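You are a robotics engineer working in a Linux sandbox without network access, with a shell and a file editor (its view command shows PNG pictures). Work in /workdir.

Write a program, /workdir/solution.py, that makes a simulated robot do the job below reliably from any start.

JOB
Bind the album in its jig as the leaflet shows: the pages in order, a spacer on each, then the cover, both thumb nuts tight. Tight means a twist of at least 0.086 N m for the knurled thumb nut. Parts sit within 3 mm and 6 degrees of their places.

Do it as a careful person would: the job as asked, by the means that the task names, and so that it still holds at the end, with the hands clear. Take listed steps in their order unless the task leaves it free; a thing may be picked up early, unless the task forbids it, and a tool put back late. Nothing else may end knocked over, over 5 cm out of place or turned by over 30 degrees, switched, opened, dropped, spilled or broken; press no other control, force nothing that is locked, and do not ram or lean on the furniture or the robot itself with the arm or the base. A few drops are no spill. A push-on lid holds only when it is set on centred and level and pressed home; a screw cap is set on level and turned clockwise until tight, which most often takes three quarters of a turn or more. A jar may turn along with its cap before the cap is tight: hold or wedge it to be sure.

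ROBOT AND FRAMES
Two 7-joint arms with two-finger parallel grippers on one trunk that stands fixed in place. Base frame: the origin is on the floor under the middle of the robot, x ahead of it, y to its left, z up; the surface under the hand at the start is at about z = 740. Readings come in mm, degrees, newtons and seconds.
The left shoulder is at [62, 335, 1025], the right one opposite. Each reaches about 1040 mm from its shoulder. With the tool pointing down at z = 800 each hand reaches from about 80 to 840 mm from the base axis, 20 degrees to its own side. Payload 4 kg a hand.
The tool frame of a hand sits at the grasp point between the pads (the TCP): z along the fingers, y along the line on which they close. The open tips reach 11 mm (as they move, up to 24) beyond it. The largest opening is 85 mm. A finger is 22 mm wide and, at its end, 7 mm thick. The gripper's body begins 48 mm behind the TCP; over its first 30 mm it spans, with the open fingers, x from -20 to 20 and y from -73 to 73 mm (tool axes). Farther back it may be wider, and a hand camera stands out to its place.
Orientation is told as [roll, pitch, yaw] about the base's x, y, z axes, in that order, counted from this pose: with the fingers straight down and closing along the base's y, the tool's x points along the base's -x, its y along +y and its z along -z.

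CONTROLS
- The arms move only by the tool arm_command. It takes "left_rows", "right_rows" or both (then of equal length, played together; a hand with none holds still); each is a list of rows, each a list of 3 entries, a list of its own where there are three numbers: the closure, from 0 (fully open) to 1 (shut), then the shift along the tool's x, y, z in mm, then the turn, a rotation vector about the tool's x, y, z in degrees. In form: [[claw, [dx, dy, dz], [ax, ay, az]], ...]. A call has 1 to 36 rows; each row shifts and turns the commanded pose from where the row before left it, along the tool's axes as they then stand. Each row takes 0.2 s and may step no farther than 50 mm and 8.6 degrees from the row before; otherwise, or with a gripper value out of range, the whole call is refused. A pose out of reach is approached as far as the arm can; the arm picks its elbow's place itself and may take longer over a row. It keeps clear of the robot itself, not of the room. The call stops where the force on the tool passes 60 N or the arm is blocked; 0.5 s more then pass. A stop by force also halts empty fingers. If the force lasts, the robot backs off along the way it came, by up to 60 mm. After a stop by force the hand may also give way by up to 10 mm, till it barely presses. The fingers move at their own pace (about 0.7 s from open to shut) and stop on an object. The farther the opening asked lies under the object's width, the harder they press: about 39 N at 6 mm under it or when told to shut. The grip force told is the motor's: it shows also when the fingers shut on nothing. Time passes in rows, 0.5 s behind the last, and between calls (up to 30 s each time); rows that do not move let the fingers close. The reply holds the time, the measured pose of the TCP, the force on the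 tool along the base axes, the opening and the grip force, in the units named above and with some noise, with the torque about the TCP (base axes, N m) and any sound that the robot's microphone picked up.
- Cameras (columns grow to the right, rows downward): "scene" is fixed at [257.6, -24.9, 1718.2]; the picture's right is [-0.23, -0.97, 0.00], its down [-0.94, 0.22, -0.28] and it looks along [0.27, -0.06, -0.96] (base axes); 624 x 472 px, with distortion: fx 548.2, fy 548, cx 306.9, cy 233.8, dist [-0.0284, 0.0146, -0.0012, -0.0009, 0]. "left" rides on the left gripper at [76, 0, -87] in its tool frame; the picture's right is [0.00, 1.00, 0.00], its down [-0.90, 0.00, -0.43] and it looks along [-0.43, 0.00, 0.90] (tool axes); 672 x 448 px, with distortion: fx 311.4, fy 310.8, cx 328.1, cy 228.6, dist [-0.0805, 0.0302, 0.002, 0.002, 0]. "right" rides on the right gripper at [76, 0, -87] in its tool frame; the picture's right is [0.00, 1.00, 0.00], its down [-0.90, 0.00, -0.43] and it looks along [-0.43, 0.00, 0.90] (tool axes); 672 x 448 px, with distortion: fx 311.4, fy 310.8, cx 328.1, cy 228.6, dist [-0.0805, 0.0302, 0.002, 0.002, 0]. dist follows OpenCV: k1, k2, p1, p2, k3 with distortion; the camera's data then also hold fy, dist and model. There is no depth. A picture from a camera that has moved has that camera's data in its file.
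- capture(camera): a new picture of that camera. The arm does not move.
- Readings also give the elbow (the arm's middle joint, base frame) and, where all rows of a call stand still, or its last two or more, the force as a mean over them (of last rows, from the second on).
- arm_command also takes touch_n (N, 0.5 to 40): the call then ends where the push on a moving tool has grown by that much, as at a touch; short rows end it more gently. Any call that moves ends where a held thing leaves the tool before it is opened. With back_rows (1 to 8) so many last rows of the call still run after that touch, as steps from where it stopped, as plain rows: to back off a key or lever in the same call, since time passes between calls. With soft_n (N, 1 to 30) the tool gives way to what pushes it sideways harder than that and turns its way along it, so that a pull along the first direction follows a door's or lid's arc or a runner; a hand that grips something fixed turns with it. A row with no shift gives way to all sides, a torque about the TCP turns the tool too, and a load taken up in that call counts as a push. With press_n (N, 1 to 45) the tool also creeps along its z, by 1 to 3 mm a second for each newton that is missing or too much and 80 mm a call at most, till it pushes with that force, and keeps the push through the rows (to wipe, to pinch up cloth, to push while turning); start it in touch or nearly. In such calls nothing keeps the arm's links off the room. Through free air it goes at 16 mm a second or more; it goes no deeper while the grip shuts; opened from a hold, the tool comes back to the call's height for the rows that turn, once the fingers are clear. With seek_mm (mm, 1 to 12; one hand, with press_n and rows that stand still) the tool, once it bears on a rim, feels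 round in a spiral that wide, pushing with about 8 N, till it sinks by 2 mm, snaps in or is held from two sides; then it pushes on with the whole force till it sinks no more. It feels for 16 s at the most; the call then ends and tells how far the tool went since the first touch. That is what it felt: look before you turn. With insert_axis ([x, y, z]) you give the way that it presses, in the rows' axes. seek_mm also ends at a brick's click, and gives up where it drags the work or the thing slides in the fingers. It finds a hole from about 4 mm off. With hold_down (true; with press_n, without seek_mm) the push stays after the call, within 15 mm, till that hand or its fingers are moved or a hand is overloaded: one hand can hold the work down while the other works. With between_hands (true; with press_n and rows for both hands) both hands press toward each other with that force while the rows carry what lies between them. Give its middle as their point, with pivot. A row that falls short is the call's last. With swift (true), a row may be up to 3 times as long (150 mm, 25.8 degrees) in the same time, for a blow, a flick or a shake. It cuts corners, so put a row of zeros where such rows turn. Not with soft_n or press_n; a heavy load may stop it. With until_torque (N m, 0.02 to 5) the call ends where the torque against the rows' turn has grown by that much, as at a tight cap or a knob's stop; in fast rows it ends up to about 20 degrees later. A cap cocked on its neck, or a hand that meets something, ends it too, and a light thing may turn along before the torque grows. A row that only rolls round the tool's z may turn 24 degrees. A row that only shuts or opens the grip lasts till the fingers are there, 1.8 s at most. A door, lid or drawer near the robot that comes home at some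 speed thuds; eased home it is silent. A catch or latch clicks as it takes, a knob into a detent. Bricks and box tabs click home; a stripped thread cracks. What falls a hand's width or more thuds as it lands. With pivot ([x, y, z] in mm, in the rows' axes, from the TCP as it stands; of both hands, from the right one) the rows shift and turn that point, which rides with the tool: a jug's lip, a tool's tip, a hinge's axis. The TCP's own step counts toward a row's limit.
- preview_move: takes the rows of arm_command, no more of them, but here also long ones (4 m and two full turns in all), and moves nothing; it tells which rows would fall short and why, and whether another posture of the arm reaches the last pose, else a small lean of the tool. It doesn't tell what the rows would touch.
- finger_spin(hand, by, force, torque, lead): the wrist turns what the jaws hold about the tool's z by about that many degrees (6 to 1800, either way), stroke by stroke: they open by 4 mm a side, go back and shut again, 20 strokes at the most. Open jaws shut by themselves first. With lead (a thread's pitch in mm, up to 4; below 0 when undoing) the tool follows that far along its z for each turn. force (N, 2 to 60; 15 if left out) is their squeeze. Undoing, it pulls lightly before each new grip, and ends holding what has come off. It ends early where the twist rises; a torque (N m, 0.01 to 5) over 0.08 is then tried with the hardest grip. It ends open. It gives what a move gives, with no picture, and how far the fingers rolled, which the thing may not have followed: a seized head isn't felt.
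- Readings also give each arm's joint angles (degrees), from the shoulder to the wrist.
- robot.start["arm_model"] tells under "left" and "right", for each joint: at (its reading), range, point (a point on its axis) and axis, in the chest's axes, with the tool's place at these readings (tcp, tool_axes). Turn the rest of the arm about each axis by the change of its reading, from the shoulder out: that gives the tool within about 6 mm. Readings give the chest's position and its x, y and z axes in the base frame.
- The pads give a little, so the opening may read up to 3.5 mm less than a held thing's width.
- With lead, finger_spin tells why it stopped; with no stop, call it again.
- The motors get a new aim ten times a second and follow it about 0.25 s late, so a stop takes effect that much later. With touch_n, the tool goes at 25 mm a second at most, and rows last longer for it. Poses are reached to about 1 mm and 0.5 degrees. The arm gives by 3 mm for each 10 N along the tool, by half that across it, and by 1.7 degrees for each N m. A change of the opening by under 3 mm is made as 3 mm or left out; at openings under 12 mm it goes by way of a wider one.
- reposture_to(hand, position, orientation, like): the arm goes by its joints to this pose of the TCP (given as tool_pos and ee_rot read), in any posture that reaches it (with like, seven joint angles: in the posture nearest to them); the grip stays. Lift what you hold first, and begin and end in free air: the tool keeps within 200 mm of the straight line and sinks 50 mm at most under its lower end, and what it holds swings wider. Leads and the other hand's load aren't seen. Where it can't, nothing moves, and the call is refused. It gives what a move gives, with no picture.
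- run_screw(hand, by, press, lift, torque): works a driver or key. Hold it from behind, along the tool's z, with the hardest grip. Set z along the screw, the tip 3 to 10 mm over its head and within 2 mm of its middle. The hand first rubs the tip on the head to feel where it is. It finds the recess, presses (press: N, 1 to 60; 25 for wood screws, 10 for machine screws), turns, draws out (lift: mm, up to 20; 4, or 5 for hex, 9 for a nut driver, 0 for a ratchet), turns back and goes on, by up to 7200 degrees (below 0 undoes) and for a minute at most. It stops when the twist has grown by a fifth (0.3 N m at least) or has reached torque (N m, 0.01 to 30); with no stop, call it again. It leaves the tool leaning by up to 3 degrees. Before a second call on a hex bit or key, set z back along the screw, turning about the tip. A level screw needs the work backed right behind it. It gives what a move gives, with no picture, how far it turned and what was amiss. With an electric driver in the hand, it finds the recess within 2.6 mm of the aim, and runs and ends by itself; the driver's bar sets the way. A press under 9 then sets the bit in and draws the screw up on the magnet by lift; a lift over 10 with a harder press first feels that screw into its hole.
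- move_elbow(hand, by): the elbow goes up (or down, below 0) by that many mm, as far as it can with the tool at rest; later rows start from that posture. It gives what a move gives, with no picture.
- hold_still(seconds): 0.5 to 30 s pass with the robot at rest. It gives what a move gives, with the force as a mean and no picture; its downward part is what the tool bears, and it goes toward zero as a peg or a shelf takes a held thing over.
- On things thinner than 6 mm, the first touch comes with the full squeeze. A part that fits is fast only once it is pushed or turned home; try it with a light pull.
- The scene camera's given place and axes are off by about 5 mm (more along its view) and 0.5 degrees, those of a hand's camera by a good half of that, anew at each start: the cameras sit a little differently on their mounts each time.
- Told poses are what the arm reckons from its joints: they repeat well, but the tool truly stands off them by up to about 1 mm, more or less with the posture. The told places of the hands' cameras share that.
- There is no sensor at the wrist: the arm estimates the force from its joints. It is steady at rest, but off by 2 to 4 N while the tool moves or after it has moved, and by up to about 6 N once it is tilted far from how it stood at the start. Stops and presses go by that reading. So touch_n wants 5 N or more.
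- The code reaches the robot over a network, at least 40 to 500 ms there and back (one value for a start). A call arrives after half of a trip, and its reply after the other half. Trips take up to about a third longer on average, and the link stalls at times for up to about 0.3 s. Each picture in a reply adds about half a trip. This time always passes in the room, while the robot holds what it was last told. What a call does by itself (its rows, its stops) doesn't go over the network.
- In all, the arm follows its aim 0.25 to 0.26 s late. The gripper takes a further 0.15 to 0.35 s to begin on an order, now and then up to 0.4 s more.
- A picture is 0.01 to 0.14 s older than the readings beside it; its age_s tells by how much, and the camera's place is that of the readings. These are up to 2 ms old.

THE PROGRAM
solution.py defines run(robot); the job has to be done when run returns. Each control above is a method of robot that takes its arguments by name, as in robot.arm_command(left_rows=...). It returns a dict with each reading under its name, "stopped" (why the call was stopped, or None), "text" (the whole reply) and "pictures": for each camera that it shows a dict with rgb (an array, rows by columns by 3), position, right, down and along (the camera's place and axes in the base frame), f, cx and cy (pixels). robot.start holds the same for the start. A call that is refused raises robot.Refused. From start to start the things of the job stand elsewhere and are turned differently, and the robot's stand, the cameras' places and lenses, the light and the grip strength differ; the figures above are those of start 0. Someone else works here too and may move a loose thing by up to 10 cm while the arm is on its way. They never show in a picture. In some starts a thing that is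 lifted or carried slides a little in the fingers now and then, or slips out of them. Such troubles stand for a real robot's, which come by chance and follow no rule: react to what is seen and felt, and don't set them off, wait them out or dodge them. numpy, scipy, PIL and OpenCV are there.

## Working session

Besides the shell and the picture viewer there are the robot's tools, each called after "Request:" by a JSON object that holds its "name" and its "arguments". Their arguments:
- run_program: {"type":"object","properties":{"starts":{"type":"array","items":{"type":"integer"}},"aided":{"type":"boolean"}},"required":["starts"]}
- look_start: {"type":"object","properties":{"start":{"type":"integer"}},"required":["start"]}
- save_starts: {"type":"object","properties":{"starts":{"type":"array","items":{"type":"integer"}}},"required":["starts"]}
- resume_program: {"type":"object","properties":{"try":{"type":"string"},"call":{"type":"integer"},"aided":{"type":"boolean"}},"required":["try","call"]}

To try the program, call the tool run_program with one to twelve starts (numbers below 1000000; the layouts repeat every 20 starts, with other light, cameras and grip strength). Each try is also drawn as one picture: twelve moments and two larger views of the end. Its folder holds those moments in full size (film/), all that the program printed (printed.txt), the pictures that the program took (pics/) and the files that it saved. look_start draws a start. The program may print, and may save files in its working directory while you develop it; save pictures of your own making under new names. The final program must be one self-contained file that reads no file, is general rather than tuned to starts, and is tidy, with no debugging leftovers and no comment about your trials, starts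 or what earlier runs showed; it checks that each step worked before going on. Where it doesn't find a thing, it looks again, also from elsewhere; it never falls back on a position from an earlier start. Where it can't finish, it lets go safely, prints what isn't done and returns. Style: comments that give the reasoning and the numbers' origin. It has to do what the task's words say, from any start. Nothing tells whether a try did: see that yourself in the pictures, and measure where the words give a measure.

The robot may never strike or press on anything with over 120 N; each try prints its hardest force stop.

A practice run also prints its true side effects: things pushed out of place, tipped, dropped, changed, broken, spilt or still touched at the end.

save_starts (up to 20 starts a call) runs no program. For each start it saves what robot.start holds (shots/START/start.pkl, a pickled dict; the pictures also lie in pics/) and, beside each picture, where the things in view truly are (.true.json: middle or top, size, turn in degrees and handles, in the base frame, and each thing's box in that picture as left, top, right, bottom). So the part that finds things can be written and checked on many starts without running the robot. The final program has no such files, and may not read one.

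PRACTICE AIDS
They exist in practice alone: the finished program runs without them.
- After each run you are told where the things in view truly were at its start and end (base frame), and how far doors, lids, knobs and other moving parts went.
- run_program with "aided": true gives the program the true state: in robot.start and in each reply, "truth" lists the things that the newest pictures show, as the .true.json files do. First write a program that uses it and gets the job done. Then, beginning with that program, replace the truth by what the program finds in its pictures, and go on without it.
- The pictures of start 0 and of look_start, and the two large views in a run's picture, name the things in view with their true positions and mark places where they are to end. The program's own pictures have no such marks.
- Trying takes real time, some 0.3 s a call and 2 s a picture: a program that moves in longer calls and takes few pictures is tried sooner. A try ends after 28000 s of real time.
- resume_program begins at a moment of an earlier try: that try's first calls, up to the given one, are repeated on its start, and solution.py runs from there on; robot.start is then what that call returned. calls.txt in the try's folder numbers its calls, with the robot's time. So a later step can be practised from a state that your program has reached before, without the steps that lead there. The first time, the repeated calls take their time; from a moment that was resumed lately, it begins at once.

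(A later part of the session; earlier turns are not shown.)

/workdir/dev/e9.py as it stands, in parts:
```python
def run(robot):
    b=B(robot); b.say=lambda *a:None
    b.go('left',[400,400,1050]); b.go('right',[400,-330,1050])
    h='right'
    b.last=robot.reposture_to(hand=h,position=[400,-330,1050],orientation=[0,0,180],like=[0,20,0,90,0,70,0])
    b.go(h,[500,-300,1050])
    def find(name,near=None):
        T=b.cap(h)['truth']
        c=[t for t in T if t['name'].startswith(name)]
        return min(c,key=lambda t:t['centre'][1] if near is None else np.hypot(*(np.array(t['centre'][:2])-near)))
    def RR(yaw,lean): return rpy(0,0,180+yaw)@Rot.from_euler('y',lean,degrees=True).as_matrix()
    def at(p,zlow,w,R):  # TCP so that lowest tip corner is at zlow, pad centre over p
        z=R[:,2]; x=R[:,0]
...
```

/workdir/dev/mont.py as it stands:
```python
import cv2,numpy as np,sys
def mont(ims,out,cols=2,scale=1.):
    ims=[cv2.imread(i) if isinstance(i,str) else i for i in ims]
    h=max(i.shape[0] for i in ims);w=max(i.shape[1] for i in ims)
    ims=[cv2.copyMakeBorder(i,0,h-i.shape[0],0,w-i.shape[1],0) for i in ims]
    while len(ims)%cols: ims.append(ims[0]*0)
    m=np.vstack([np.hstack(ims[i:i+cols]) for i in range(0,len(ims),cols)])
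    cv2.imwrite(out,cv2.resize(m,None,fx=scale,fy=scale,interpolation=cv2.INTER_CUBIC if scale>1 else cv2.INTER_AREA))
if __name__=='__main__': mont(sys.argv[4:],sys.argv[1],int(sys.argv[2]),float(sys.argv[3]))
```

View /tmp/m.png

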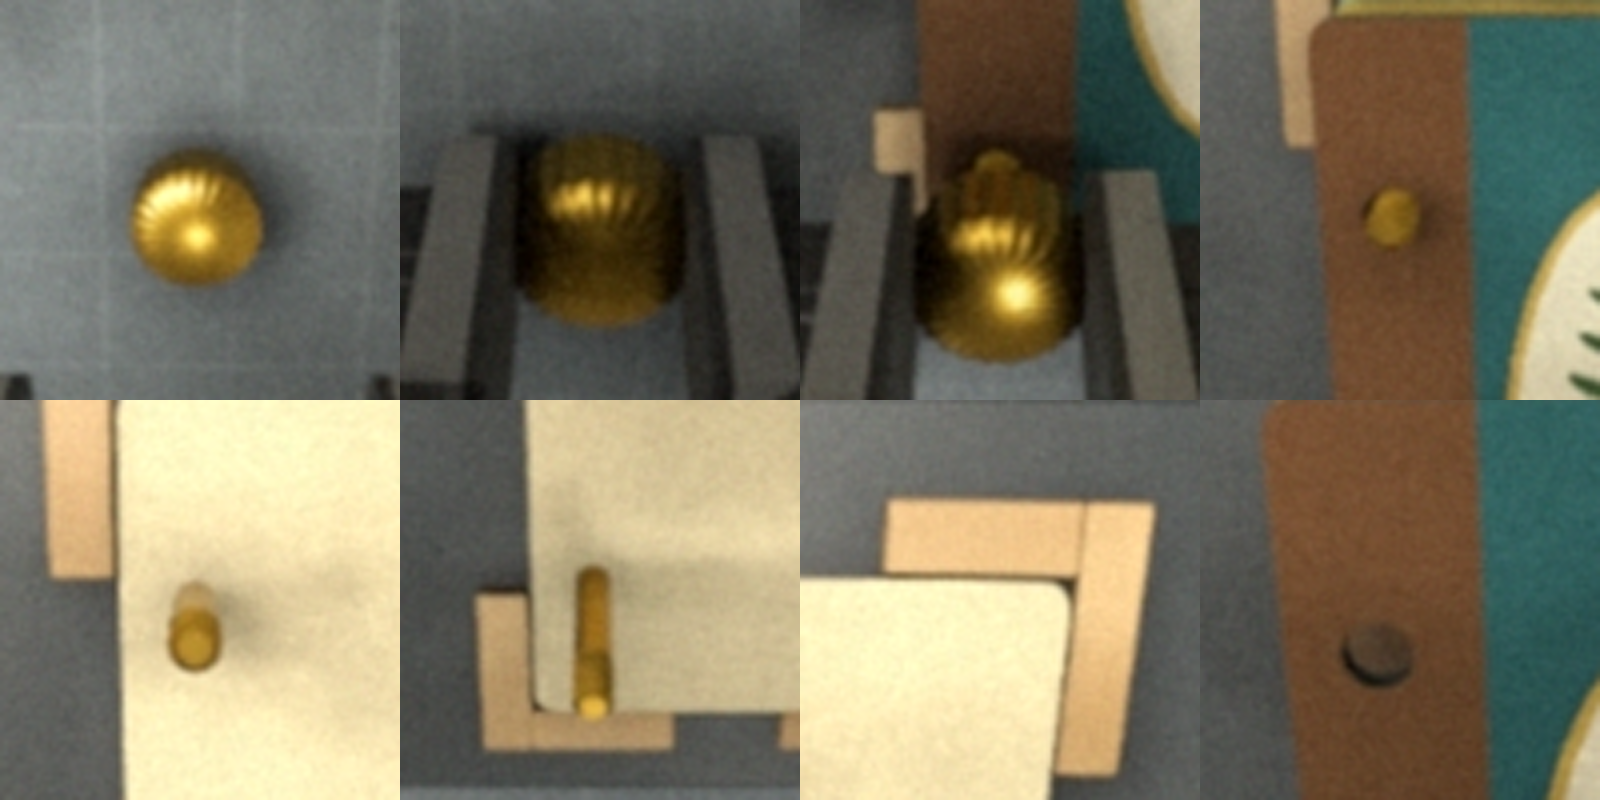

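```bash
cd /workdir; mkdir -p src; cat > src/a_see.py <<'E'
"""Bind the album: pages, spacers and cover onto the two posts, then both thumb nuts.

Everything is found with the hand cameras: first roughly, by colour in a picture
flattened onto the table, then exactly, by fitting the thing's edges. Lengths are
in mm and angles in degrees; a pose is a 4 x 4 matrix in the base frame.
"""
import cv2
import numpy as np
from scipy.spatial.transform import Rotation


# ---------------------------------------------------------------- geometry

def shift(x=0.0, y=0.0, z=0.0):
    pose = np.eye(4)
    pose[:3, 3] = x, y, z
    return pose


def turn(x=0.0, y=0.0, z=0.0):
    """The pose that turns by this rotation vector."""
    pose = np.eye(4)
    pose[:3, :3] = Rotation.from_rotvec([x, y, z], degrees=True).as_matrix()
    return pose


def nudge(step):
    """The pose of three shifts and three turns."""
    return shift(*step[:3]) @ turn(*step[3:])


def carry(pose, points):
    return np.asarray(points, float) @ pose[:3, :3].T + pose[:3, 3]


def place(pose):
    return pose[:3, 3]


def heading(pose):
    return np.degrees(np.arctan2(pose[1, 0], pose[0, 0]))


def tilt(pose):
    return np.degrees(np.arccos(np.clip(pose[2, 2], -1, 1)))


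def level(position, yaw=0.0):
    return shift(*position) @ turn(z=yaw)


def unit(vectors):
    return vectors / np.maximum(np.linalg.norm(vectors, axis=-1, keepdims=True), 1e-9)


def apart(a, b):
    """Distance of two poses on the table's plane."""
    return np.linalg.norm(a[:2, 3] - b[:2, 3])


inverse = np.linalg.inv


# ---------------------------------------------------------------- the things

# Colours are log ratios to the grey-blue mat, which cancels exposure and colour
# cast: (red - green, blue - green, green), then the spread allowed in hue and in
# brightness. Brass mirrors its surroundings, so only its hue says much.
MATERIALS = {
    "mat": (0.0, 0.0, 0.0, 0.04, 0.2),
    "pink": (0.41, 0.0, 0.2, 0.08, 0.2),
    "green": (-0.14, -0.22, 0.52, 0.06, 0.2),
    "yellow": (0.16, -0.72, 0.5, 0.12, 0.2),
    "teal": (-0.56, -0.01, -0.24, 0.12, 0.2),
    "band": (0.42, -0.41, -0.47, 0.08, 0.2),
    "brown": (0.33, -0.37, -0.12, 0.07, 0.15),
    "plate": (0.02, -0.02, -0.5, 0.05, 0.15),
    "cream": (0.12, -0.23, 0.48, 0.07, 0.2),
    "wood": (0.25, -0.33, 0.3, 0.07, 0.2),
    "brass": (0.3, -1.2, -0.35, 0.3, 0.5),
}


class Outline:
    """Points on the edges of something flat, with what lies inside of each."""

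    SPACING = 2.0

    def __init__(self):
        self.rows = []

    def line(self, a, b, z, wall, material):
        """An edge from a to b with the material on its left and a wall under it."""
        a, b = np.array(a, float), np.array(b, float)
        count = max(2, int(np.linalg.norm(b - a) / self.SPACING))
        du, dv = unit(b - a)
        for s in (np.arange(count) + 0.5) / count:
            self.rows.append(([*(a + s * (b - a)), z], [dv, -du, 0], wall, material))

    def hole(self, u, wall, material):
        for a in np.radians(np.arange(0, 360, 18)):
            c, s = np.cos(a), np.sin(a)
            self.rows.append(([u + HOLE_RADIUS * c, HOLE_RADIUS * s, 0], [-c, -s, 0], wall, material))

    def edges(self, eye):
        """Points, tangents, outward normals, doubt (mm) and materials, as seen from eye.

        Where the wall under an edge shows, either of its rims may be the one that
        stands out, so the middle is taken and the wall's width counts as doubt.
        """
        points, normals, wall, materials = (np.array(column) for column in zip(*self.rows))
        facing = np.maximum((unit(eye - points) * normals).sum(1), 0)
        points[:, 2] -= wall / 2 * (facing > 0)
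        return points, np.cross([0, 0, 1], normals), normals, wall * facing / 2, materials


def cylinder_edges(eye, u, radius, bottom, top):
    """The silhouette of an upright brass cylinder, in the form of Outline.edges."""
    toward = eye[:2] - [u, 0]
    bearing = np.arctan2(toward[1], toward[0])
    graze = np.arccos(min(1.0, radius / np.linalg.norm(toward)))
    rows = []
    for a in np.linspace(-np.pi, np.pi, max(16, int(5 * radius)), endpoint=False):
        normal = np.array([np.cos(bearing + a), np.sin(bearing + a), 0])
        # Near side: the rim farther from the eye's height bounds the picture.
        for z, outward in ((top, 1), (bottom, -1)):
            if (abs(a) < graze) != (outward * (eye[2] - z) > 0):
                rows.append(([u, 0, z] + radius * normal, np.cross([0, 0, 1], normal),
                             normal + [0, 0, outward]))
    if graze > 0.3:
        for a in (bearing - graze, bearing + graze):
            normal = np.array([np.cos(a), np.sin(a), 0])
            for z in np.arange(bottom + 1, top, 2.0):
                rows.append(([u, 0, z] + radius * normal, [0, 0, 1], normal))
    points, tangents, normals = (np.array(column, float) for column in zip(*rows))
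    return points, tangents, normals, np.full(len(rows), 0.1), np.full(len(rows), "brass")


def join_edges(*sets):
    return tuple(np.concatenate(column) for column in zip(*sets))


# Measured on close pictures and by touch. A part's frame lies on its top face,
# midway between its holes; u (x) runs along the spine and v (y) points off it.
POST_U = 36.0
HOLE_RADIUS = 3.0
POST_RADIUS = 2.5
POST_HEIGHT = 26.5      # over the back cover
BACK_OVER_MAT = 11.5
RAIL_OVER_MAT = 10.0
PHOTO_HEIGHT = 3.0
PHOTO_V = (-42.0, -12.0)
NUT_RADIUS = 9.0
NUT_HEIGHT = 12.0


class Part:
    """A page, a spacer or the cover: a flat piece with two holes."""

    def __init__(self, name, material, thickness, half=58.0, low=-46.0, tab=None, band=None):
        self.name, self.thickness = name, thickness
        self.half, self.low, self.high, self.tab = half, low, 8.0, tab
        self.symmetric = low == -self.high
        self.has_photo = tab is not None
        spine = band or material
        self.outline = outline = Outline()
        r = 3.0   # the corners are rounded
        high = self.high

        def edge(a, b, inside):
            outline.line(a, b, 0, thickness, inside)

        edge((half - r, high), (r - half, high), spine)
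        for u in (-POST_U, POST_U):
            outline.hole(u, thickness, spine)
        ends = [(low + r, -10, material), (-8, high - r, band)] if band else [(low + r, high - r, material)]
        for v0, v1, inside in ends:
            edge((half, v0), (half, v1), inside)
            edge((-half, v1), (-half, v0), inside)
        # Patches (material, u0, u1, v0, v1) make the template of the rough search.
        if self.has_photo:
            edge((r - half, low), (tab - 14, low), material)
            edge((tab + 14, low), (half - r, low), material)
            edge((tab - 10, low - 8), (tab + 10, low - 8), material)
            self.patches = [(material, -half, half, -11, high), (material, tab - 13, tab + 13, low - 8, low),
                            (material, -half, -44, low, high), (material, 44, half, low, high)]
        else:
            edge((r - half, low), (half - r, low), material)
            self.patches = [(spine, -half, half, -8, high)]
        if band:
            self.patches += [(material, -half, -34, low, -9), (material, 34, half, low, -9)]
        self.box = (-half, half, low - 8 * self.has_photo, high)
        self.middle = np.array([0, (low + high) / 2, 0])

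    def edges(self, eye):
        return self.outline.edges(eye)

    def span(self, u):
        """From where to where in v the fingers meet the part when they stand at u."""
        on_tab = self.has_photo and abs(u - self.tab) < 24
        return self.low - 8 * on_tab, self.high


class Jig:
    """The plate with its corner brackets, and the back cover with the posts."""

    name = "jig"
    symmetric = False
    middle = np.array([0, -19.0, 0])
    box = (-75, 75, -78, 40)
    patches = [("cream", -56, 56, -44, 6), ("plate", -75, 75, 17, 40), ("plate", -75, 75, -78, -55)]

    def __init__(self):
        self.outline = outline = Outline()
        for su in (-1, 1):
            for sv in (-1, 1):
                def edge(a, b, z, wall, material):
                    ends = [(su * u, sv * v - 19) for u, v in (a, b)]
                    outline.line(*ends[::su * sv], z, wall, material)
                edge((75, 0), (75, 57), -2.5, 9, "plate")
                edge((73, 59), (0, 59), -2.5, 9, "plate")
                edge((65.5, 9), (65.5, 33), 0.5, 3, "wood")
                edge((64, 34.5), (40, 34.5), 0.5, 3, "wood")
                edge((58, 0), (58, 6), 0, 2.5, "cream")
                edge((36, 27), (0, 27), 0, 2.5, "cream")

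    def edges(self, eye):
        return join_edges(self.outline.edges(eye),
                          *(cylinder_edges(eye, u, POST_RADIUS, 8, POST_HEIGHT - 1) for u in (-POST_U, POST_U)))


class Nut:
    """A thumb nut; its frame lies in its middle, z along its axis."""

    name = "nut"
    symmetric = True
    middle = np.zeros(3)
    box = (-9, 9, -9, 9)
    patches = [("brass", -7, 7, -7, 7)]

    def edges(self, eye):
        return cylinder_edges(eye, 0, NUT_RADIUS, -NUT_HEIGHT / 2, NUT_HEIGHT / 2)


JIG, NUT = Jig(), Nut()
PINK = Part("pink page", "pink", 2.0, tab=36.0)
GREEN = Part("green page", "green", 2.0, tab=0.0)
YELLOW = Part("yellow page", "yellow", 2.0, tab=-36.0)
SPACER = Part("spacer", "brown", 3.0, half=56.0, low=-8.0)
COVER = Part("cover", "teal", 3.0, band="band")
LEAFLET_ORDER = (PINK, SPACER, GREEN, SPACER, YELLOW, SPACER, COVER)


# ---------------------------------------------------------------- seeing

def fingertip(opening):
    """How far the tips reach beyond the TCP: they swing on 57 mm links, 11 to 24.3 mm."""
    return np.sqrt(57.15 ** 2 - (opening / 2 - 5.6) ** 2) - 32.85


def log_colour(rgb):
    """(red - green, blue - green, green) in logs; the 8 tames the grain of dark pixels."""
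    r, g, b = np.moveaxis(np.log(np.asarray(rgb, np.float32) + 8), -1, 0)
    return np.stack([r - g, b - g, g], -1)


class View:
    """One picture of a hand camera. mount is that camera's error on its hand, shared by its views."""

    def __init__(self, picture, tool, opening, mount):
        self.rgb = cv2.GaussianBlur(picture["rgb"].astype(np.float32), (0, 0), 0.7)
        self.focal = np.array([picture["f"], picture.get("fy", picture["f"])])
        self.centre = np.array([picture["cx"], picture["cy"]])
        self.distortion = np.array(picture.get("dist", np.zeros(5)), float)
        axes = np.array([picture["right"], picture["down"], picture["along"]], float).T
        self.told = shift(*picture["position"])
        self.told[:3, :3] = Rotation.from_matrix(axes).as_matrix()
        self.tool, self.mount = tool, mount
        self.free = self.past_fingers(opening)
        self.colours = log_colour(self.rgb)
        self.mat = self.mat_colour()
        self.maps = {}

    def camera(self, mount=None):
        return self.told @ nudge(self.mount if mount is None else mount)

    def project(self, points, mount=None):
        q = carry(inverse(self.camera(mount)), points)
        depth = np.maximum(q[..., 2], 1.0)
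        x, y = q[..., 0] / depth, q[..., 1] / depth
        k1, k2, p1, p2, k3 = self.distortion
        r2 = np.minimum(x * x + y * y, 3.0)   # the lens model holds inside the picture only
        gain = 1 + r2 * (k1 + r2 * (k2 + r2 * k3))
        return np.stack([x * gain + 2 * p1 * x * y + p2 * (r2 + 2 * x * x),
                         y * gain + p1 * (r2 + 2 * y * y) + 2 * p2 * x * y], -1) * self.focal + self.centre

    @staticmethod
    def sample(image, pixels):
        pixels = np.clip(pixels, -9, 9999).astype(np.float32)
        return cv2.remap(image, pixels[..., 0], pixels[..., 1], cv2.INTER_LINEAR)

    def past_fingers(self, opening):
        """1 where the picture shows the room, 0 where it shows the gripper."""
        free = np.ones(self.rgb.shape[:2], np.float32)
        inner, tip = opening / 2, fingertip(opening)
        pad = [(x, inner + y, z) for x in (-11.5, 11.5) for y, z in
               ((0, tip), (8.5, tip), (0, tip - 38), (15, tip - 38))]
        links = [(x, y, z) for x in (-20, 20) for y, z in
                 ((inner + 2, tip - 40), (inner + 28, tip - 40), (5, -62), (75, -62))]
        for side in (-1, 1):
            for solid in (pad, links):
                corners = self.project(carry(self.tool, np.array(solid) * [1, side, 1]))
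                cv2.fillConvexPoly(free, cv2.convexHull(corners.astype(np.int32)), 0)
        return cv2.erode(free, np.ones((5, 5), np.uint8), borderValue=0)

    def mat_colour(self):
        """The mat is the commonest hue among the bluer pixels of middling brightness."""
        colours = self.colours[::3, ::3][self.free[::3, ::3] > 0]
        colours = colours[colours[:, 2] > np.percentile(colours[:, 2], 90) - 0.7]
        warmth = colours[:, 0] - colours[:, 1]
        colours = colours[warmth < np.percentile(warmth, 90) - 0.2] if np.ptp(np.percentile(warmth, [10, 90])) > 0.25 else colours
        bins = np.arange(-0.5, 0.5, 0.02)
        counts = cv2.GaussianBlur(np.histogram2d(colours[:, 0], colours[:, 1], [bins, bins])[0], (0, 0), 1)
        hue = bins[list(np.unravel_index(counts.argmax(), counts.shape))] + 0.01
        return np.median(colours[np.abs(colours[:, :2] - hue).max(1) < 0.04], 0)

    def likeness(self, material):
        """0 to 1 for each pixel: can it be this material, in shade or light, perhaps washed out?"""
        if material not in self.maps:
            *ratio, hue_spread, light_spread = MATERIALS[material]
            red, blue, green = self.mat + ratio
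            best = np.full(self.free.shape, np.inf, np.float32)
            for light, white in ((-0.3, 255), (-0.1, 255), (0.1, 255), (0.1, 235), (0.25, 255)):
                rgb = np.exp(green + light + np.array([red, 0, blue])) - 8
                off = (self.colours - log_colour(np.clip(rgb, 0, white))) / np.float32([hue_spread, hue_spread, light_spread])
                best = np.minimum(best, np.einsum("ijk,ijk->ij", off, off))
            self.maps[material] = np.exp(-best / 2) * self.free
        return self.maps[material]

    def search(self, shape, around, radius):
        """Rough poses of a shape at the height of around, as (score, pose), the best first.

        The score is the share of the shape that has its colours, less the share of
        a ring round it that has them too.
        """
        cell = 2.0
        u0, u1, v0, v1 = shape.box
        mid = np.array([(u0 + u1) / 2, (v0 + v1) / 2, 0])
        half = int((np.hypot(u1 - u0, v1 - v0) / 2 + 10) / cell)
        steps = np.arange(-int(radius / cell) - half, int(radius / cell) + half + 1) * cell
        grid = np.stack(np.meshgrid(steps, steps, [0.0], indexing="ij"), -1)[:, :, 0] + around
        pixels = self.project(grid)
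        maps = {m: self.sample(self.likeness(m), pixels) for m in {patch[0] for patch in shape.patches}}
        local = np.stack(np.meshgrid(*[np.arange(-half, half + 1) * cell] * 2, [0.0], indexing="ij"), -1)[:, :, 0]
        best, best_yaw = np.full(grid.shape[:2], -1.0), np.zeros(grid.shape[:2])
        yaws = [0] if shape is NUT else range(-90, 90, 5) if shape.symmetric or shape is JIG else range(-180, 180, 5)
        for yaw in yaws:
            u, v, _ = np.moveaxis(carry(turn(z=-yaw), local) + mid, -1, 0)

            def within(a0, a1, b0, b1, margin=0):
                return (u >= a0 - margin) & (u <= a1 + margin) & (v >= b0 - margin) & (v <= b1 + margin)

            ring = within(*shape.box, 9) & ~within(*shape.box, 4)
            score = 0
            for material, image in maps.items():
                inside = np.any([within(*patch[1:]) for patch in shape.patches if patch[0] == material], 0)
                template = inside / inside.sum() - (material != "plate") * ring / ring.sum()
                score = score + cv2.filter2D(image, -1, template.astype(np.float32), borderType=cv2.BORDER_CONSTANT) / len(maps)
            best_yaw[score > best] = yaw
            best = np.maximum(best, score)
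        best[np.linalg.norm(grid - around, axis=-1) > radius] = -1
        found = []
        while best.max() > 0.25 and len(found) < 8:
            at = np.unravel_index(best.argmax(), best.shape)
            pose = level(grid[at], best_yaw[at]) @ shift(*-mid)
            found.append((best[at], pose))
            u, v, _ = np.moveaxis(carry(inverse(pose), grid) - mid, -1, 0)
            best[(np.abs(u) < (u1 - u0) * 0.8) & (np.abs(v) < (v1 - v0) * 0.8)] = -1
        return found

    def match(self, shape, pose, reach):
        """Look across each of the shape's edges, reach mm either way, for where its material ends.

        Gives the model points, the edge pixels found, their normals, the doubt in
        pixels, and how many points were in view at all.
        """
        eye = place(inverse(pose) @ self.camera())
        points, tangents, normals, doubt, materials = shape.edges(eye)
        pixels, ahead, outside = (self.project(carry(pose, p)) for p in (points, points + tangents, points + normals))
        across = unit(ahead - pixels) @ [[0, 1], [-1, 0]]
        across *= np.sign((across * (outside - pixels)).sum(1))[:, None]
        scale = self.focal[0] / np.linalg.norm(eye)   # pixels a mm
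        span = max(2.0, reach * scale)
        offsets = np.arange(-np.ceil(span) - 3, np.ceil(span) + 3.1, 0.5)
        line = pixels[:, None] + offsets[None, :, None] * across[:, None]
        like = np.zeros(line.shape[:2], np.float32)
        for material in set(materials):
            like[materials == material] = self.sample(self.likeness(material), line[materials == material])
        rgb, free = self.sample(self.rgb, line), self.sample(self.free, line)
        contrast = np.linalg.norm(rgb[:, 8:-4] - rgb[:, 4:-8], axis=-1)
        inner, outer = np.maximum(like[:, :-12], like[:, 2:-10]), like[:, 12:]
        offsets = offsets[6:-6]
        score = (np.sqrt(contrast) * inner * (1 - 0.7 * outer) * (free[:, 4:-8] * free[:, 8:-4] > 0.99)
                 * np.exp(-0.5 * (offsets / span) ** 2))
        # The colours choose the edge; the steepest spot beside it gives its place.
        near = np.abs(offsets - offsets[score.argmax(1)][:, None]) <= 1.5
        peak = (contrast * near).argmax(1)
        weight = np.maximum(contrast - 0.6 * contrast[np.arange(len(peak)), peak][:, None], 0)
        weight *= np.abs(offsets - offsets[peak][:, None]) <= 2
        offset = (weight * offsets).sum(1) / np.maximum(weight.sum(1), 1e-6)
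        seen = free[:, free.shape[1] // 2] > 0.99
        good = seen & (score.max(1) > 0.7)
        return (points[good], (pixels + offset[:, None] * across)[good], across[good],
                np.hypot(0.35, doubt[good] * scale), seen.sum(), len(seen))


ANYHOW = (20, 20, 20, 15, 15, 15)       # how far a fit may leave its guess: mm and degrees
UPRIGHT = (20, 20, 20, 0.01, 0.01, 15)
FLAT = (20, 20, 0.01, 0.01, 0.01, 15)
MOUNT_ERROR = np.array([3, 3, 3, 0.5, 0.5, 0.5])   # as the robot's description gives it


def fit(views, shape, guess, slack=ANYHOW, reaches=(6, 4, 2, 1, 1), calibrate=False):
    """The pose that lays the shape's edges on the pictures', and the share of them that agree.

    With calibrate, the camera's error on its mount is solved for as well, and kept.
    """
    mount = views[0].mount
    prior = np.r_[slack, MOUNT_ERROR] if calibrate else np.array(slack, float)
    x = np.r_[np.zeros(6), mount] if calibrate else np.zeros(6)

    def posed(x):
        return guess @ shift(*shape.middle) @ nudge(x[:6]) @ shift(*-shape.middle)

    def misses(x):
        return np.concatenate([
            ((view.project(carry(posed(x), points), x[6:] if calibrate else None) - pixels) * across).sum(1) / doubt
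            for view, (points, pixels, across, doubt, _, _) in zip(views, matches)])

    for reach in reaches:
        matches = [view.match(shape, posed(x), reach) for view in views]
        if sum(len(m[0]) for m in matches) < 12:
            return guess, 0.0
        for _ in range(4):
            miss = misses(x)
            slope = np.stack([(misses(x + 0.01 * e) - miss) / 0.01 for e in np.eye(len(x))], 1)
            weight = 1 / (1 + (miss / (1.5 * reach)) ** 2) ** 2
            x = x - np.linalg.solve(slope.T @ (slope * weight[:, None]) + np.diag(prior ** -2.0),
                                    slope.T @ (weight * miss) + x / prior ** 2)
        if calibrate:
            mount[:] = x[6:]
    # At least half of the outline has to be in view for a full mark.
    due = sum(max(m[4], m[5] / 2) for m in matches)
    return posed(x), (np.abs(misses(x)) < 2.5).sum() / due
E
cat > dev/t1.py <<'E'
import sys,json,glob,pickle,time; sys.path.insert(0,'src'); sys.path.insert(0,'dev')
from a_see import *
def tool(r,h):
    T=shift(*r[h+'_tool_pos']); T[:3,:3]=Rotation.from_euler('xyz',r[h+'_ee_rot'],degrees=True).as_matrix()@np.diag([-1.,1,-1]); return T
D=pickle.load(open('/tmp/col.pkl','rb'))
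exp={'jig':[19],'pink page':[-199],'green page':[294],'yellow page':[147],'cover':[-106],'spacer':[-298,197,350]}
for s in sorted(int(d.split('/')[1]) for d in glob.glob('shots/*/start.pkl')):
    S=pickle.load(open('shots/%d/start.pkl'%s,'rb'))
    T=sum([json.load(open(f))['things'] for f in glob.glob('shots/%d/pics/*.true.json'%s)],[])
    jig=[np.array(t['centre'][:2]) for t in T if t['name']=='back cover'][0]
    nuts=list({tuple(t['centre']) for t in T if 'nut' in t['name']})
    for h in ('left','right'):
        t0=time.time(); v=View(S['pictures'][h],tool(S,h),85,np.zeros(6)); out='%d%s'%(s,h[0])
        for sh in (JIG,PINK,GREEN,YELLOW,COVER,SPACER,NUT):
            F=v.search(sh,np.array([jig[0]-40,jig[1],760. if sh is not NUT else 754]),420)
            E=[np.array([jig[0],jig[1]+y,760]) for y in exp[sh.name]] if sh is not NUT else [np.array(n) for n in nuts]
            o=''
            for e in E:
                pts=e+np.array([[a,b,0] for a in sh.box[:2] for b in sh.box[2:]])
                vis=v.sample(v.free,v.project(pts)[None]).min()>0.5
                m=[sc for sc,p in F if np.linalg.norm(place(p)[:2]-e[:2])<12 and abs(heading(p))<8]
                if vis: o+=' %.2f'%m[0] if m else ' MISS'
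            fp=[sc for sc,p in F if min(np.linalg.norm(place(p)[:2]-e[:2]) for e in E)>=12 and not(sh is SPACER and abs(p[1,3]-jig[1]+106)<8)]
            out+=' | '+sh.name[0]+o+(' (%.2f)'%fp[0] if fp else '')
        print(out)
E
time python3 dev/t1.py
```

```text
Still running in the background as job /tmp/bash_jobs.1000/0b5a1a02d6d6 (pid 2461).
```

```bash
cat /tmp/bash_jobs.1000/0b5a1a02d6d6/stdout | head -70
```

```text
(no output)
```

```bash
cat /tmp/bash_jobs.1000/0b5a1a02d6d6/stdout | cut -c1-120; cat /tmp/bash_jobs.1000/0b5a1a02d6d6/stderr
```

```text
0l | j 0.85 (0.45) | p 0.80 | g 0.73 | y 0.71 | c 0.56 | s 0.59 0.61 | n MISS 0.55
0r | j (0.38) | p 0.83 (0.25) | g | y | c 0.68 | s 0.59 | n 0.51
1l | j 0.88 (0.36) | p | g 0.81 | y 0.75 | c 0.62 | s 0.62 0.64 (0.25) | n 0.57
1r | j 0.68 (0.39) | p 0.81 | g | y 0.68 | c 0.68 | s 0.62 0.66 | n 0.35 0.51
2l | j (0.58) | p | g 0.73 | y 0.46 | c 0.55 | s 0.56 0.58 (0.27) | n MISS
2r | j (0.39) | p 0.62 (0.62) | g (0.66) | y 0.77 (0.27) | c | s 0.59 (0.57) | n 0.43 0.33
3l | j 0.87 (0.36) | p | g 0.78 | y 0.74 | c 0.65 | s 0.68 0.68 (0.27) | n 0.60
3r | j 0.73 (0.34) | p 0.84 | g | y 0.50 | c 0.62 | s 0.57 | n 0.32 MISS
4l | j 0.88 (0.40) | p (0.31) | g 0.82 | y 0.74 | c 0.66 | s 0.68 0.70 (0.27) | n 0.65
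4r | j 0.73 (0.37) | p 0.83 | g | y 0.58 | c 0.56 | s 0.60 0.62 | n 0.29 0.48
5l | j (0.32) | p | g 0.81 | y | c (0.48) | s 0.63 0.65 (0.36) | n 0.51
5r | j (0.35) | p 0.78 | g (0.31) | y | c 0.58 | s 0.55 0.57 (0.35) | n 0.28 0.25
6l | j (0.38) | p (0.28) | g 0.75 | y 0.68 | c | s 0.62 (0.32) | n 0.32 0.58
6r | j 0.86 (0.40) | p 0.81 (0.27) | g 0.72 | y | c 0.54 | s 0.64 (0.34) | n MISS 0.27
7l | j 0.79 (0.37) | p | g 0.72 | y 0.58 | c 0.63 | s 0.59 0.61 | n 0.70 0.57
7r | j 0.73 (0.34) | p 0.87 | g (0.31) | y | c 0.69 | s 0.59 | n 0.43
8l | j (0.38) | p (0.25) | g 0.72 (0.52) | y 0.77 | c | s 0.57 (0.38) | n 0.40 0.36
8r | j (0.38) | p 0.80 | g (0.33) | y 0.59 | c | s 0.61 (0.34) | n MISS 0.25
9l | j 0.86 (0.31) | p | g 0.84 (0.26) | y 0.76 | c | s 0.65 0.69 (0.29) | n
9r | j 0.81 (0.35) | p 0.80 | g (0.34) | y 0.51 | c 0.60 | s 0.56 0.59 (0.37) | n 0.59 0.40
10l | j 0.79 (0.38) | p (0.65) | g MISS (0.58) | y 0.88 (0.38) | c 0.60 | s 0.56 0.59 | n MISS 0.34
10r | j 0.80 (0.37) | p 0.78 | g (0.53) | y 0.57 | c 0.62 | s 0.56 0.58 | n MISS MISS
11l | j (0.42) | p 0.74 (0.46) | g 0.62 (0.48) | y 0.85 | c 0.62 | s 0.61 0.54 (0.46) | n 0.58 MISS
11r | j 0.82 (0.33) | p 0.84 | g | y | c 0.57 | s 0.56 (0.36) | n 0.33
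12l | j | p | g MISS | y | c | s MISS | n
12r | j (0.68) | p 0.76 | g | y 0.45 | c 0.62 | s 0.58 0.61 (0.32) | n 0.34 0.28
13l | j 0.87 (0.42) | p 0.81 (0.28) | g 0.80 | y 0.69 | c 0.62 | s 0.60 0.61 (0.31) | n 0.63
13r | j (0.35) | p 0.80 | g | y | c | s 0.63 | n 0.31 0.48
14l | j 0.85 (0.37) | p | g 0.83 | y 0.73 | c | s 0.67 0.67 (0.27) | n 0.50
14r | j 0.80 (0.38) | p 0.75 | g | y 0.44 | c 0.69 | s 0.62 | n 0.36
15l | j 0.90 (0.38) | p (0.27) | g 0.82 | y 0.70 | c 0.66 | s 0.64 0.66 (0.26) | n
15r | j (0.35) | p 0.85 (0.27) | g | y | c 0.65 | s 0.62 | n 0.36
16l | j (0.34) | p | g 0.81 | y | c 0.60 | s 0.61 0.59 | n 0.58 0.58
16r | j (0.42) | p 0.82 | g 0.75 (0.34) | y 0.77 | c 0.64 | s 0.65 0.63 (0.36) | n 0.37 0.36
17l | j (0.42) | p 0.73 | g 0.60 (0.48) | y 0.71 | c | s 0.62 0.56 (0.28) | n 0.38 MISS
17r | j (0.36) | p 0.70 (0.31) | g 0.59 (0.36) | y | c 0.58 | s 0.54 0.57 | n MISS MISS
18l | j 0.82 (0.36) | p | g 0.82 | y 0.67 | c 0.58 | s 0.60 0.61 (0.27) | n 0.54 0.36
18r | j 0.78 (0.40) | p 0.76 | g 0.75 (0.30) | y | c 0.62 | s 0.60 0.60 | n 0.32 MISS
19l | j 0.69 (0.39) | p (0.37) | g MISS (0.45) | y 0.83 | c 0.61 | s 0.56 0.60 | n
19r | j 0.53 (0.36) | p 0.80 (0.26) | g | y | c 0.68 | s 0.60 | n 0.45 0.45
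21l | j 0.86 (0.36) | p | g 0.87 | y 0.78 | c | s 0.65 0.68 (0.27) | n
21r | j 0.81 (0.38) | p 0.83 | g | y 0.72 | c 0.68 | s 0.61 0.62 | n 0.35 0.46
22l | j (0.34) | p (0.70) | g (0.65) | y 0.73 (0.53) | c | s 0.61 (0.37) | n MISS
22r | j (0.37) | p 0.68 (0.32) | g (0.37) | y 0.64 | c 0.62 | s 0.56 0.61 | n MISS MISS
23l | j (0.55) | p MISS (0.60) | g (0.56) | y 0.83 | c 0.65 | s 0.57 (0.43) | n 0.51
23r | j 0.61 (0.30) | p 0.78 | g | y | c 0.66 | s 0.59 | n 0.40 0.25
24l | j (0.60) | p | g | y 0.72 | c 0.64 | s 0.58 (0.51) | n 0.75
24r | j 0.86 (0.31) | p 0.83 (0.27) | g | y (0.35) | c 0.65 | s 0.61 | n 0.62 0.44
25l | j (0.35) | p (0.51) | g 0.52 (0.45) | y 0.87 (0.40) | c | s 0.53 0.53 (0.41) | n MISS 0.29
25r | j (0.56) | p 0.79 | g | y 0.51 | c 0.60 | s 0.60 0.61 (0.30) | n MISS MISS
26l | j (0.41) | p (0.54) | g MISS (0.54) | y 0.85 (0.30) | c | s 0.50 (0.38) | n MISS 0.40
26r | j (0.38) | p 0.71 (0.40) | g 0.56 (0.58) | y | c 0.58 | s 0.61 0.55 | n MISS MISS
27l | j (0.67) | p 0.79 | g 0.75 (0.37) | y 0.74 | c 0.63 | s 0.57 (0.43) | n 0.70 0.47
27r | j 0.75 (0.30) | p 0.85 (0.27) | g | y | c 0.68 | s 0.60 | n 0.45
28l | j (0.43) | p 0.80 (0.60) | g MISS (0.58) | y 0.82 (0.31) | c 0.52 | s 0.56 0.57 | n 0.29 0.26
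28r | j (0.41) | p 0.81 | g 0.75 | y | c 0.61 | s 0.63 0.65 (0.27) | n 0.28 0.28
29l | j 0.86 (0.45) | p (0.26) | g 0.78 | y 0.71 | c MISS (0.62) | s 0.63 0.68 (0.26) | n 0.66
29r | j 0.87 (0.38) | p 0.82 (0.26) | g | y | c 0.65 | s 0.59 | n 0.40
30l | j 0.83 (0.38) | p | g 0.84 (0.26) | y 0.78 | c | s 0.68 0.67 (0.36) | n MISS (0.50)
30r | j 0.69 (0.41) | p MISS (0.79) | g (0.80) | y 0.84 (0.39) | c 0.63 | s 0.57 0.60 | n MISS 0.28
31l | j (0.38) | p (0.65) | g (0.63) | y 0.83 | c 0.66 | s 0.59 (0.44) | n 0.31
31r | j 0.80 (0.29) | p 0.80 | g | y (0.34) | c 0.66 | s 0.61 | n
32l | j (0.40) | p (0.27) | g 0.84 | y 0.61 | c | s 0.60 0.60 (0.29) | n MISS
32r | j (0.43) | p 0.83 (0.27) | g (0.34) | y 0.77 | c 0.66 | s 0.59 (0.28) | n 0.39 0.32
33l | j (0.58) | p | g 0.84 | y 0.65 | c 0.65 | s 0.58 | n 0.52
33r | j 0.85 (0.34) | p 0.88 | g | y | c 0.71 | s 0.59 | n 0.34 0.58
34l | j (0.37) | p | g 0.82 | y 0.72 | c 0.58 | s 0.63 0.68 (0.44) | n 0.47
34r | j 0.75 (0.31) | p 0.84 | g (0.52) | y 0.47 | c 0.62 | s 0.58 0.62 (0.29) | n 0.43 MISS
35l | j (0.56) | p | g | y 0.72 | c 0.64 | s 0.64 (0.50) | n 0.34
35r | j 0.62 (0.28) | p 0.81 (0.27) | g | y | c 0.59 | s 0.63 | n 0.39
36l | j (0.42) | p 0.77 | g 0.62 (0.26) | y 0.57 | c | s 0.57 0.53 0.55 (0.30) | n 0.30 0.35
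36r | j (0.39) | p 0.70 (0.46) | g (0.34) | y | c 0.59 | s 0.61 (0.34) | n MISS MISS
37l | j (0.66) | p (0.28) | g 0.83 | y 0.75 | c 0.62 | s 0.60 (0.40) | n 0.61 0.37
37r | j (0.29) | p 0.77 | g | y 0.29 | c | s 0.59 (0.37) | n 0.38
38l | j 0.85 (0.29) | p | g 0.83 | y 0.72 | c | s 0.66 0.68 (0.26) | n 0.49 (0.28)
38r | j 0.70 (0.36) | p 0.81 | g | y 0.69 | c 0.68 | s 0.66 0.61 | n 0.56 0.32
39l | j 0.83 (0.41) | p 0.76 | g 0.77 | y 0.72 | c 0.66 | s 0.63 (0.26) | n
39r | j (0.35) | p 0.77 (0.26) | g | y | c 0.66 | s 0.61 | n 0.52 0.55
40l | j 0.82 (0.35) | p | g 0.68 (0.31) | y 0.42 | c 0.64 | s 0.59 0.60 | n MISS 0.66
40r | j (0.40) | p 0.75 (0.33) | g (0.54) | y | c 0.69 | s 0.58 | n

real	9m59.911s
user	9m46.780s
sys	0m3.457s
```

```bash
cd /workdir; cat > dev/tc.py <<'E'
import sys,json,glob,pickle,time; sys.path.insert(0,'src'); sys.path.insert(0,'dev')
from a_see import *
from mont import mont
def tool(r,h):
    T=shift(*r[h+'_tool_pos']); T[:3,:3]=Rotation.from_euler('xyz',r[h+'_ee_rot'],degrees=True).as_matrix()@np.diag([-1.,1,-1]); return T
def shots(which=None):
  for s in which or sorted(int(d.split('/')[1]) for d in glob.glob('shots/*/start.pkl')):
    S=pickle.load(open('shots/%d/start.pkl'%s,'rb'))
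    T=sum([json.load(open(f))['things'] for f in glob.glob('shots/%d/pics/*.true.json'%s)],[])
    jig=[np.array(t['centre'][:2]) for t in T if t['name']=='back cover'][0]
    nuts=list({tuple(t['centre']) for t in T if 'nut' in t['name']})
    for h in ('left','right'):
        yield '%d%s'%(s,h[0]),View(S['pictures'][h],tool(S,h),85,np.zeros(6)),jig,nuts
E
cat > dev/t2.py <<'E'
from tc import *
np.set_printoptions(precision=2,suppress=True,linewidth=150)
A=[];ims=[];M=[]
for n,v,jig,nuts in shots():
    g=np.array([[jig[0]+x,jig[1]+y,748] for x in range(-180,-80,10) for y in range(-380,380,20)]); p=v.project(g)[None]; ok=v.sample(v.free,p)[0]>.9
    if ok.sum()>30: M.append(v.mat-np.median(v.sample(v.colours,p)[0][ok],0))
    for c in nuts:
        u,w=v.project(np.array(c)).astype(int)
        if 20<u<650 and 20<w<280:
            C=(v.colours-v.mat)[w-14:w+14,u-14:u+14].reshape(-1,3); r=9*311/np.linalg.norm(place(v.told)-c); k=int(np.pi*r*r*.7)
            C=C[np.argsort(C[:,1])[:k]]; A.append(np.r_[np.percentile(C,[10,50,90],axis=0).T.ravel(),r]); ims.append(cv2.resize(v.rgb[w-14:w+14,u-14:u+14,::-1],None,fx=4,fy=4).astype(np.uint8))
print(np.percentile(A,[0,10,50,90,100],axis=0)); print(np.percentile(M,[0,10,50,90,100],axis=0)); mont(ims,'/tmp/m.png',14,1)
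E
python3 dev/t2.py
```

```text
[[ 0.13  0.2   0.24 -1.3  -1.17 -1.1  -1.02 -0.46 -0.28  4.91]
 [ 0.19  0.22  0.26 -1.2  -1.09 -0.97 -0.83 -0.35 -0.11  5.29]
 [ 0.22  0.26  0.31 -1.07 -0.84 -0.72 -0.46 -0.09  0.22  6.47]
 [ 0.26  0.31  0.33 -0.88 -0.7  -0.58 -0.29  0.06  0.35  7.61]
 [ 0.32  0.35  0.4  -0.74 -0.6  -0.45 -0.13  0.18  0.41  8.41]]
[[-0.   -0.26 -0.06]
 [-0.   -0.   -0.03]
 [ 0.   -0.   -0.01]
 [ 0.    0.    0.01]
 [ 0.17  0.    0.17]]
```

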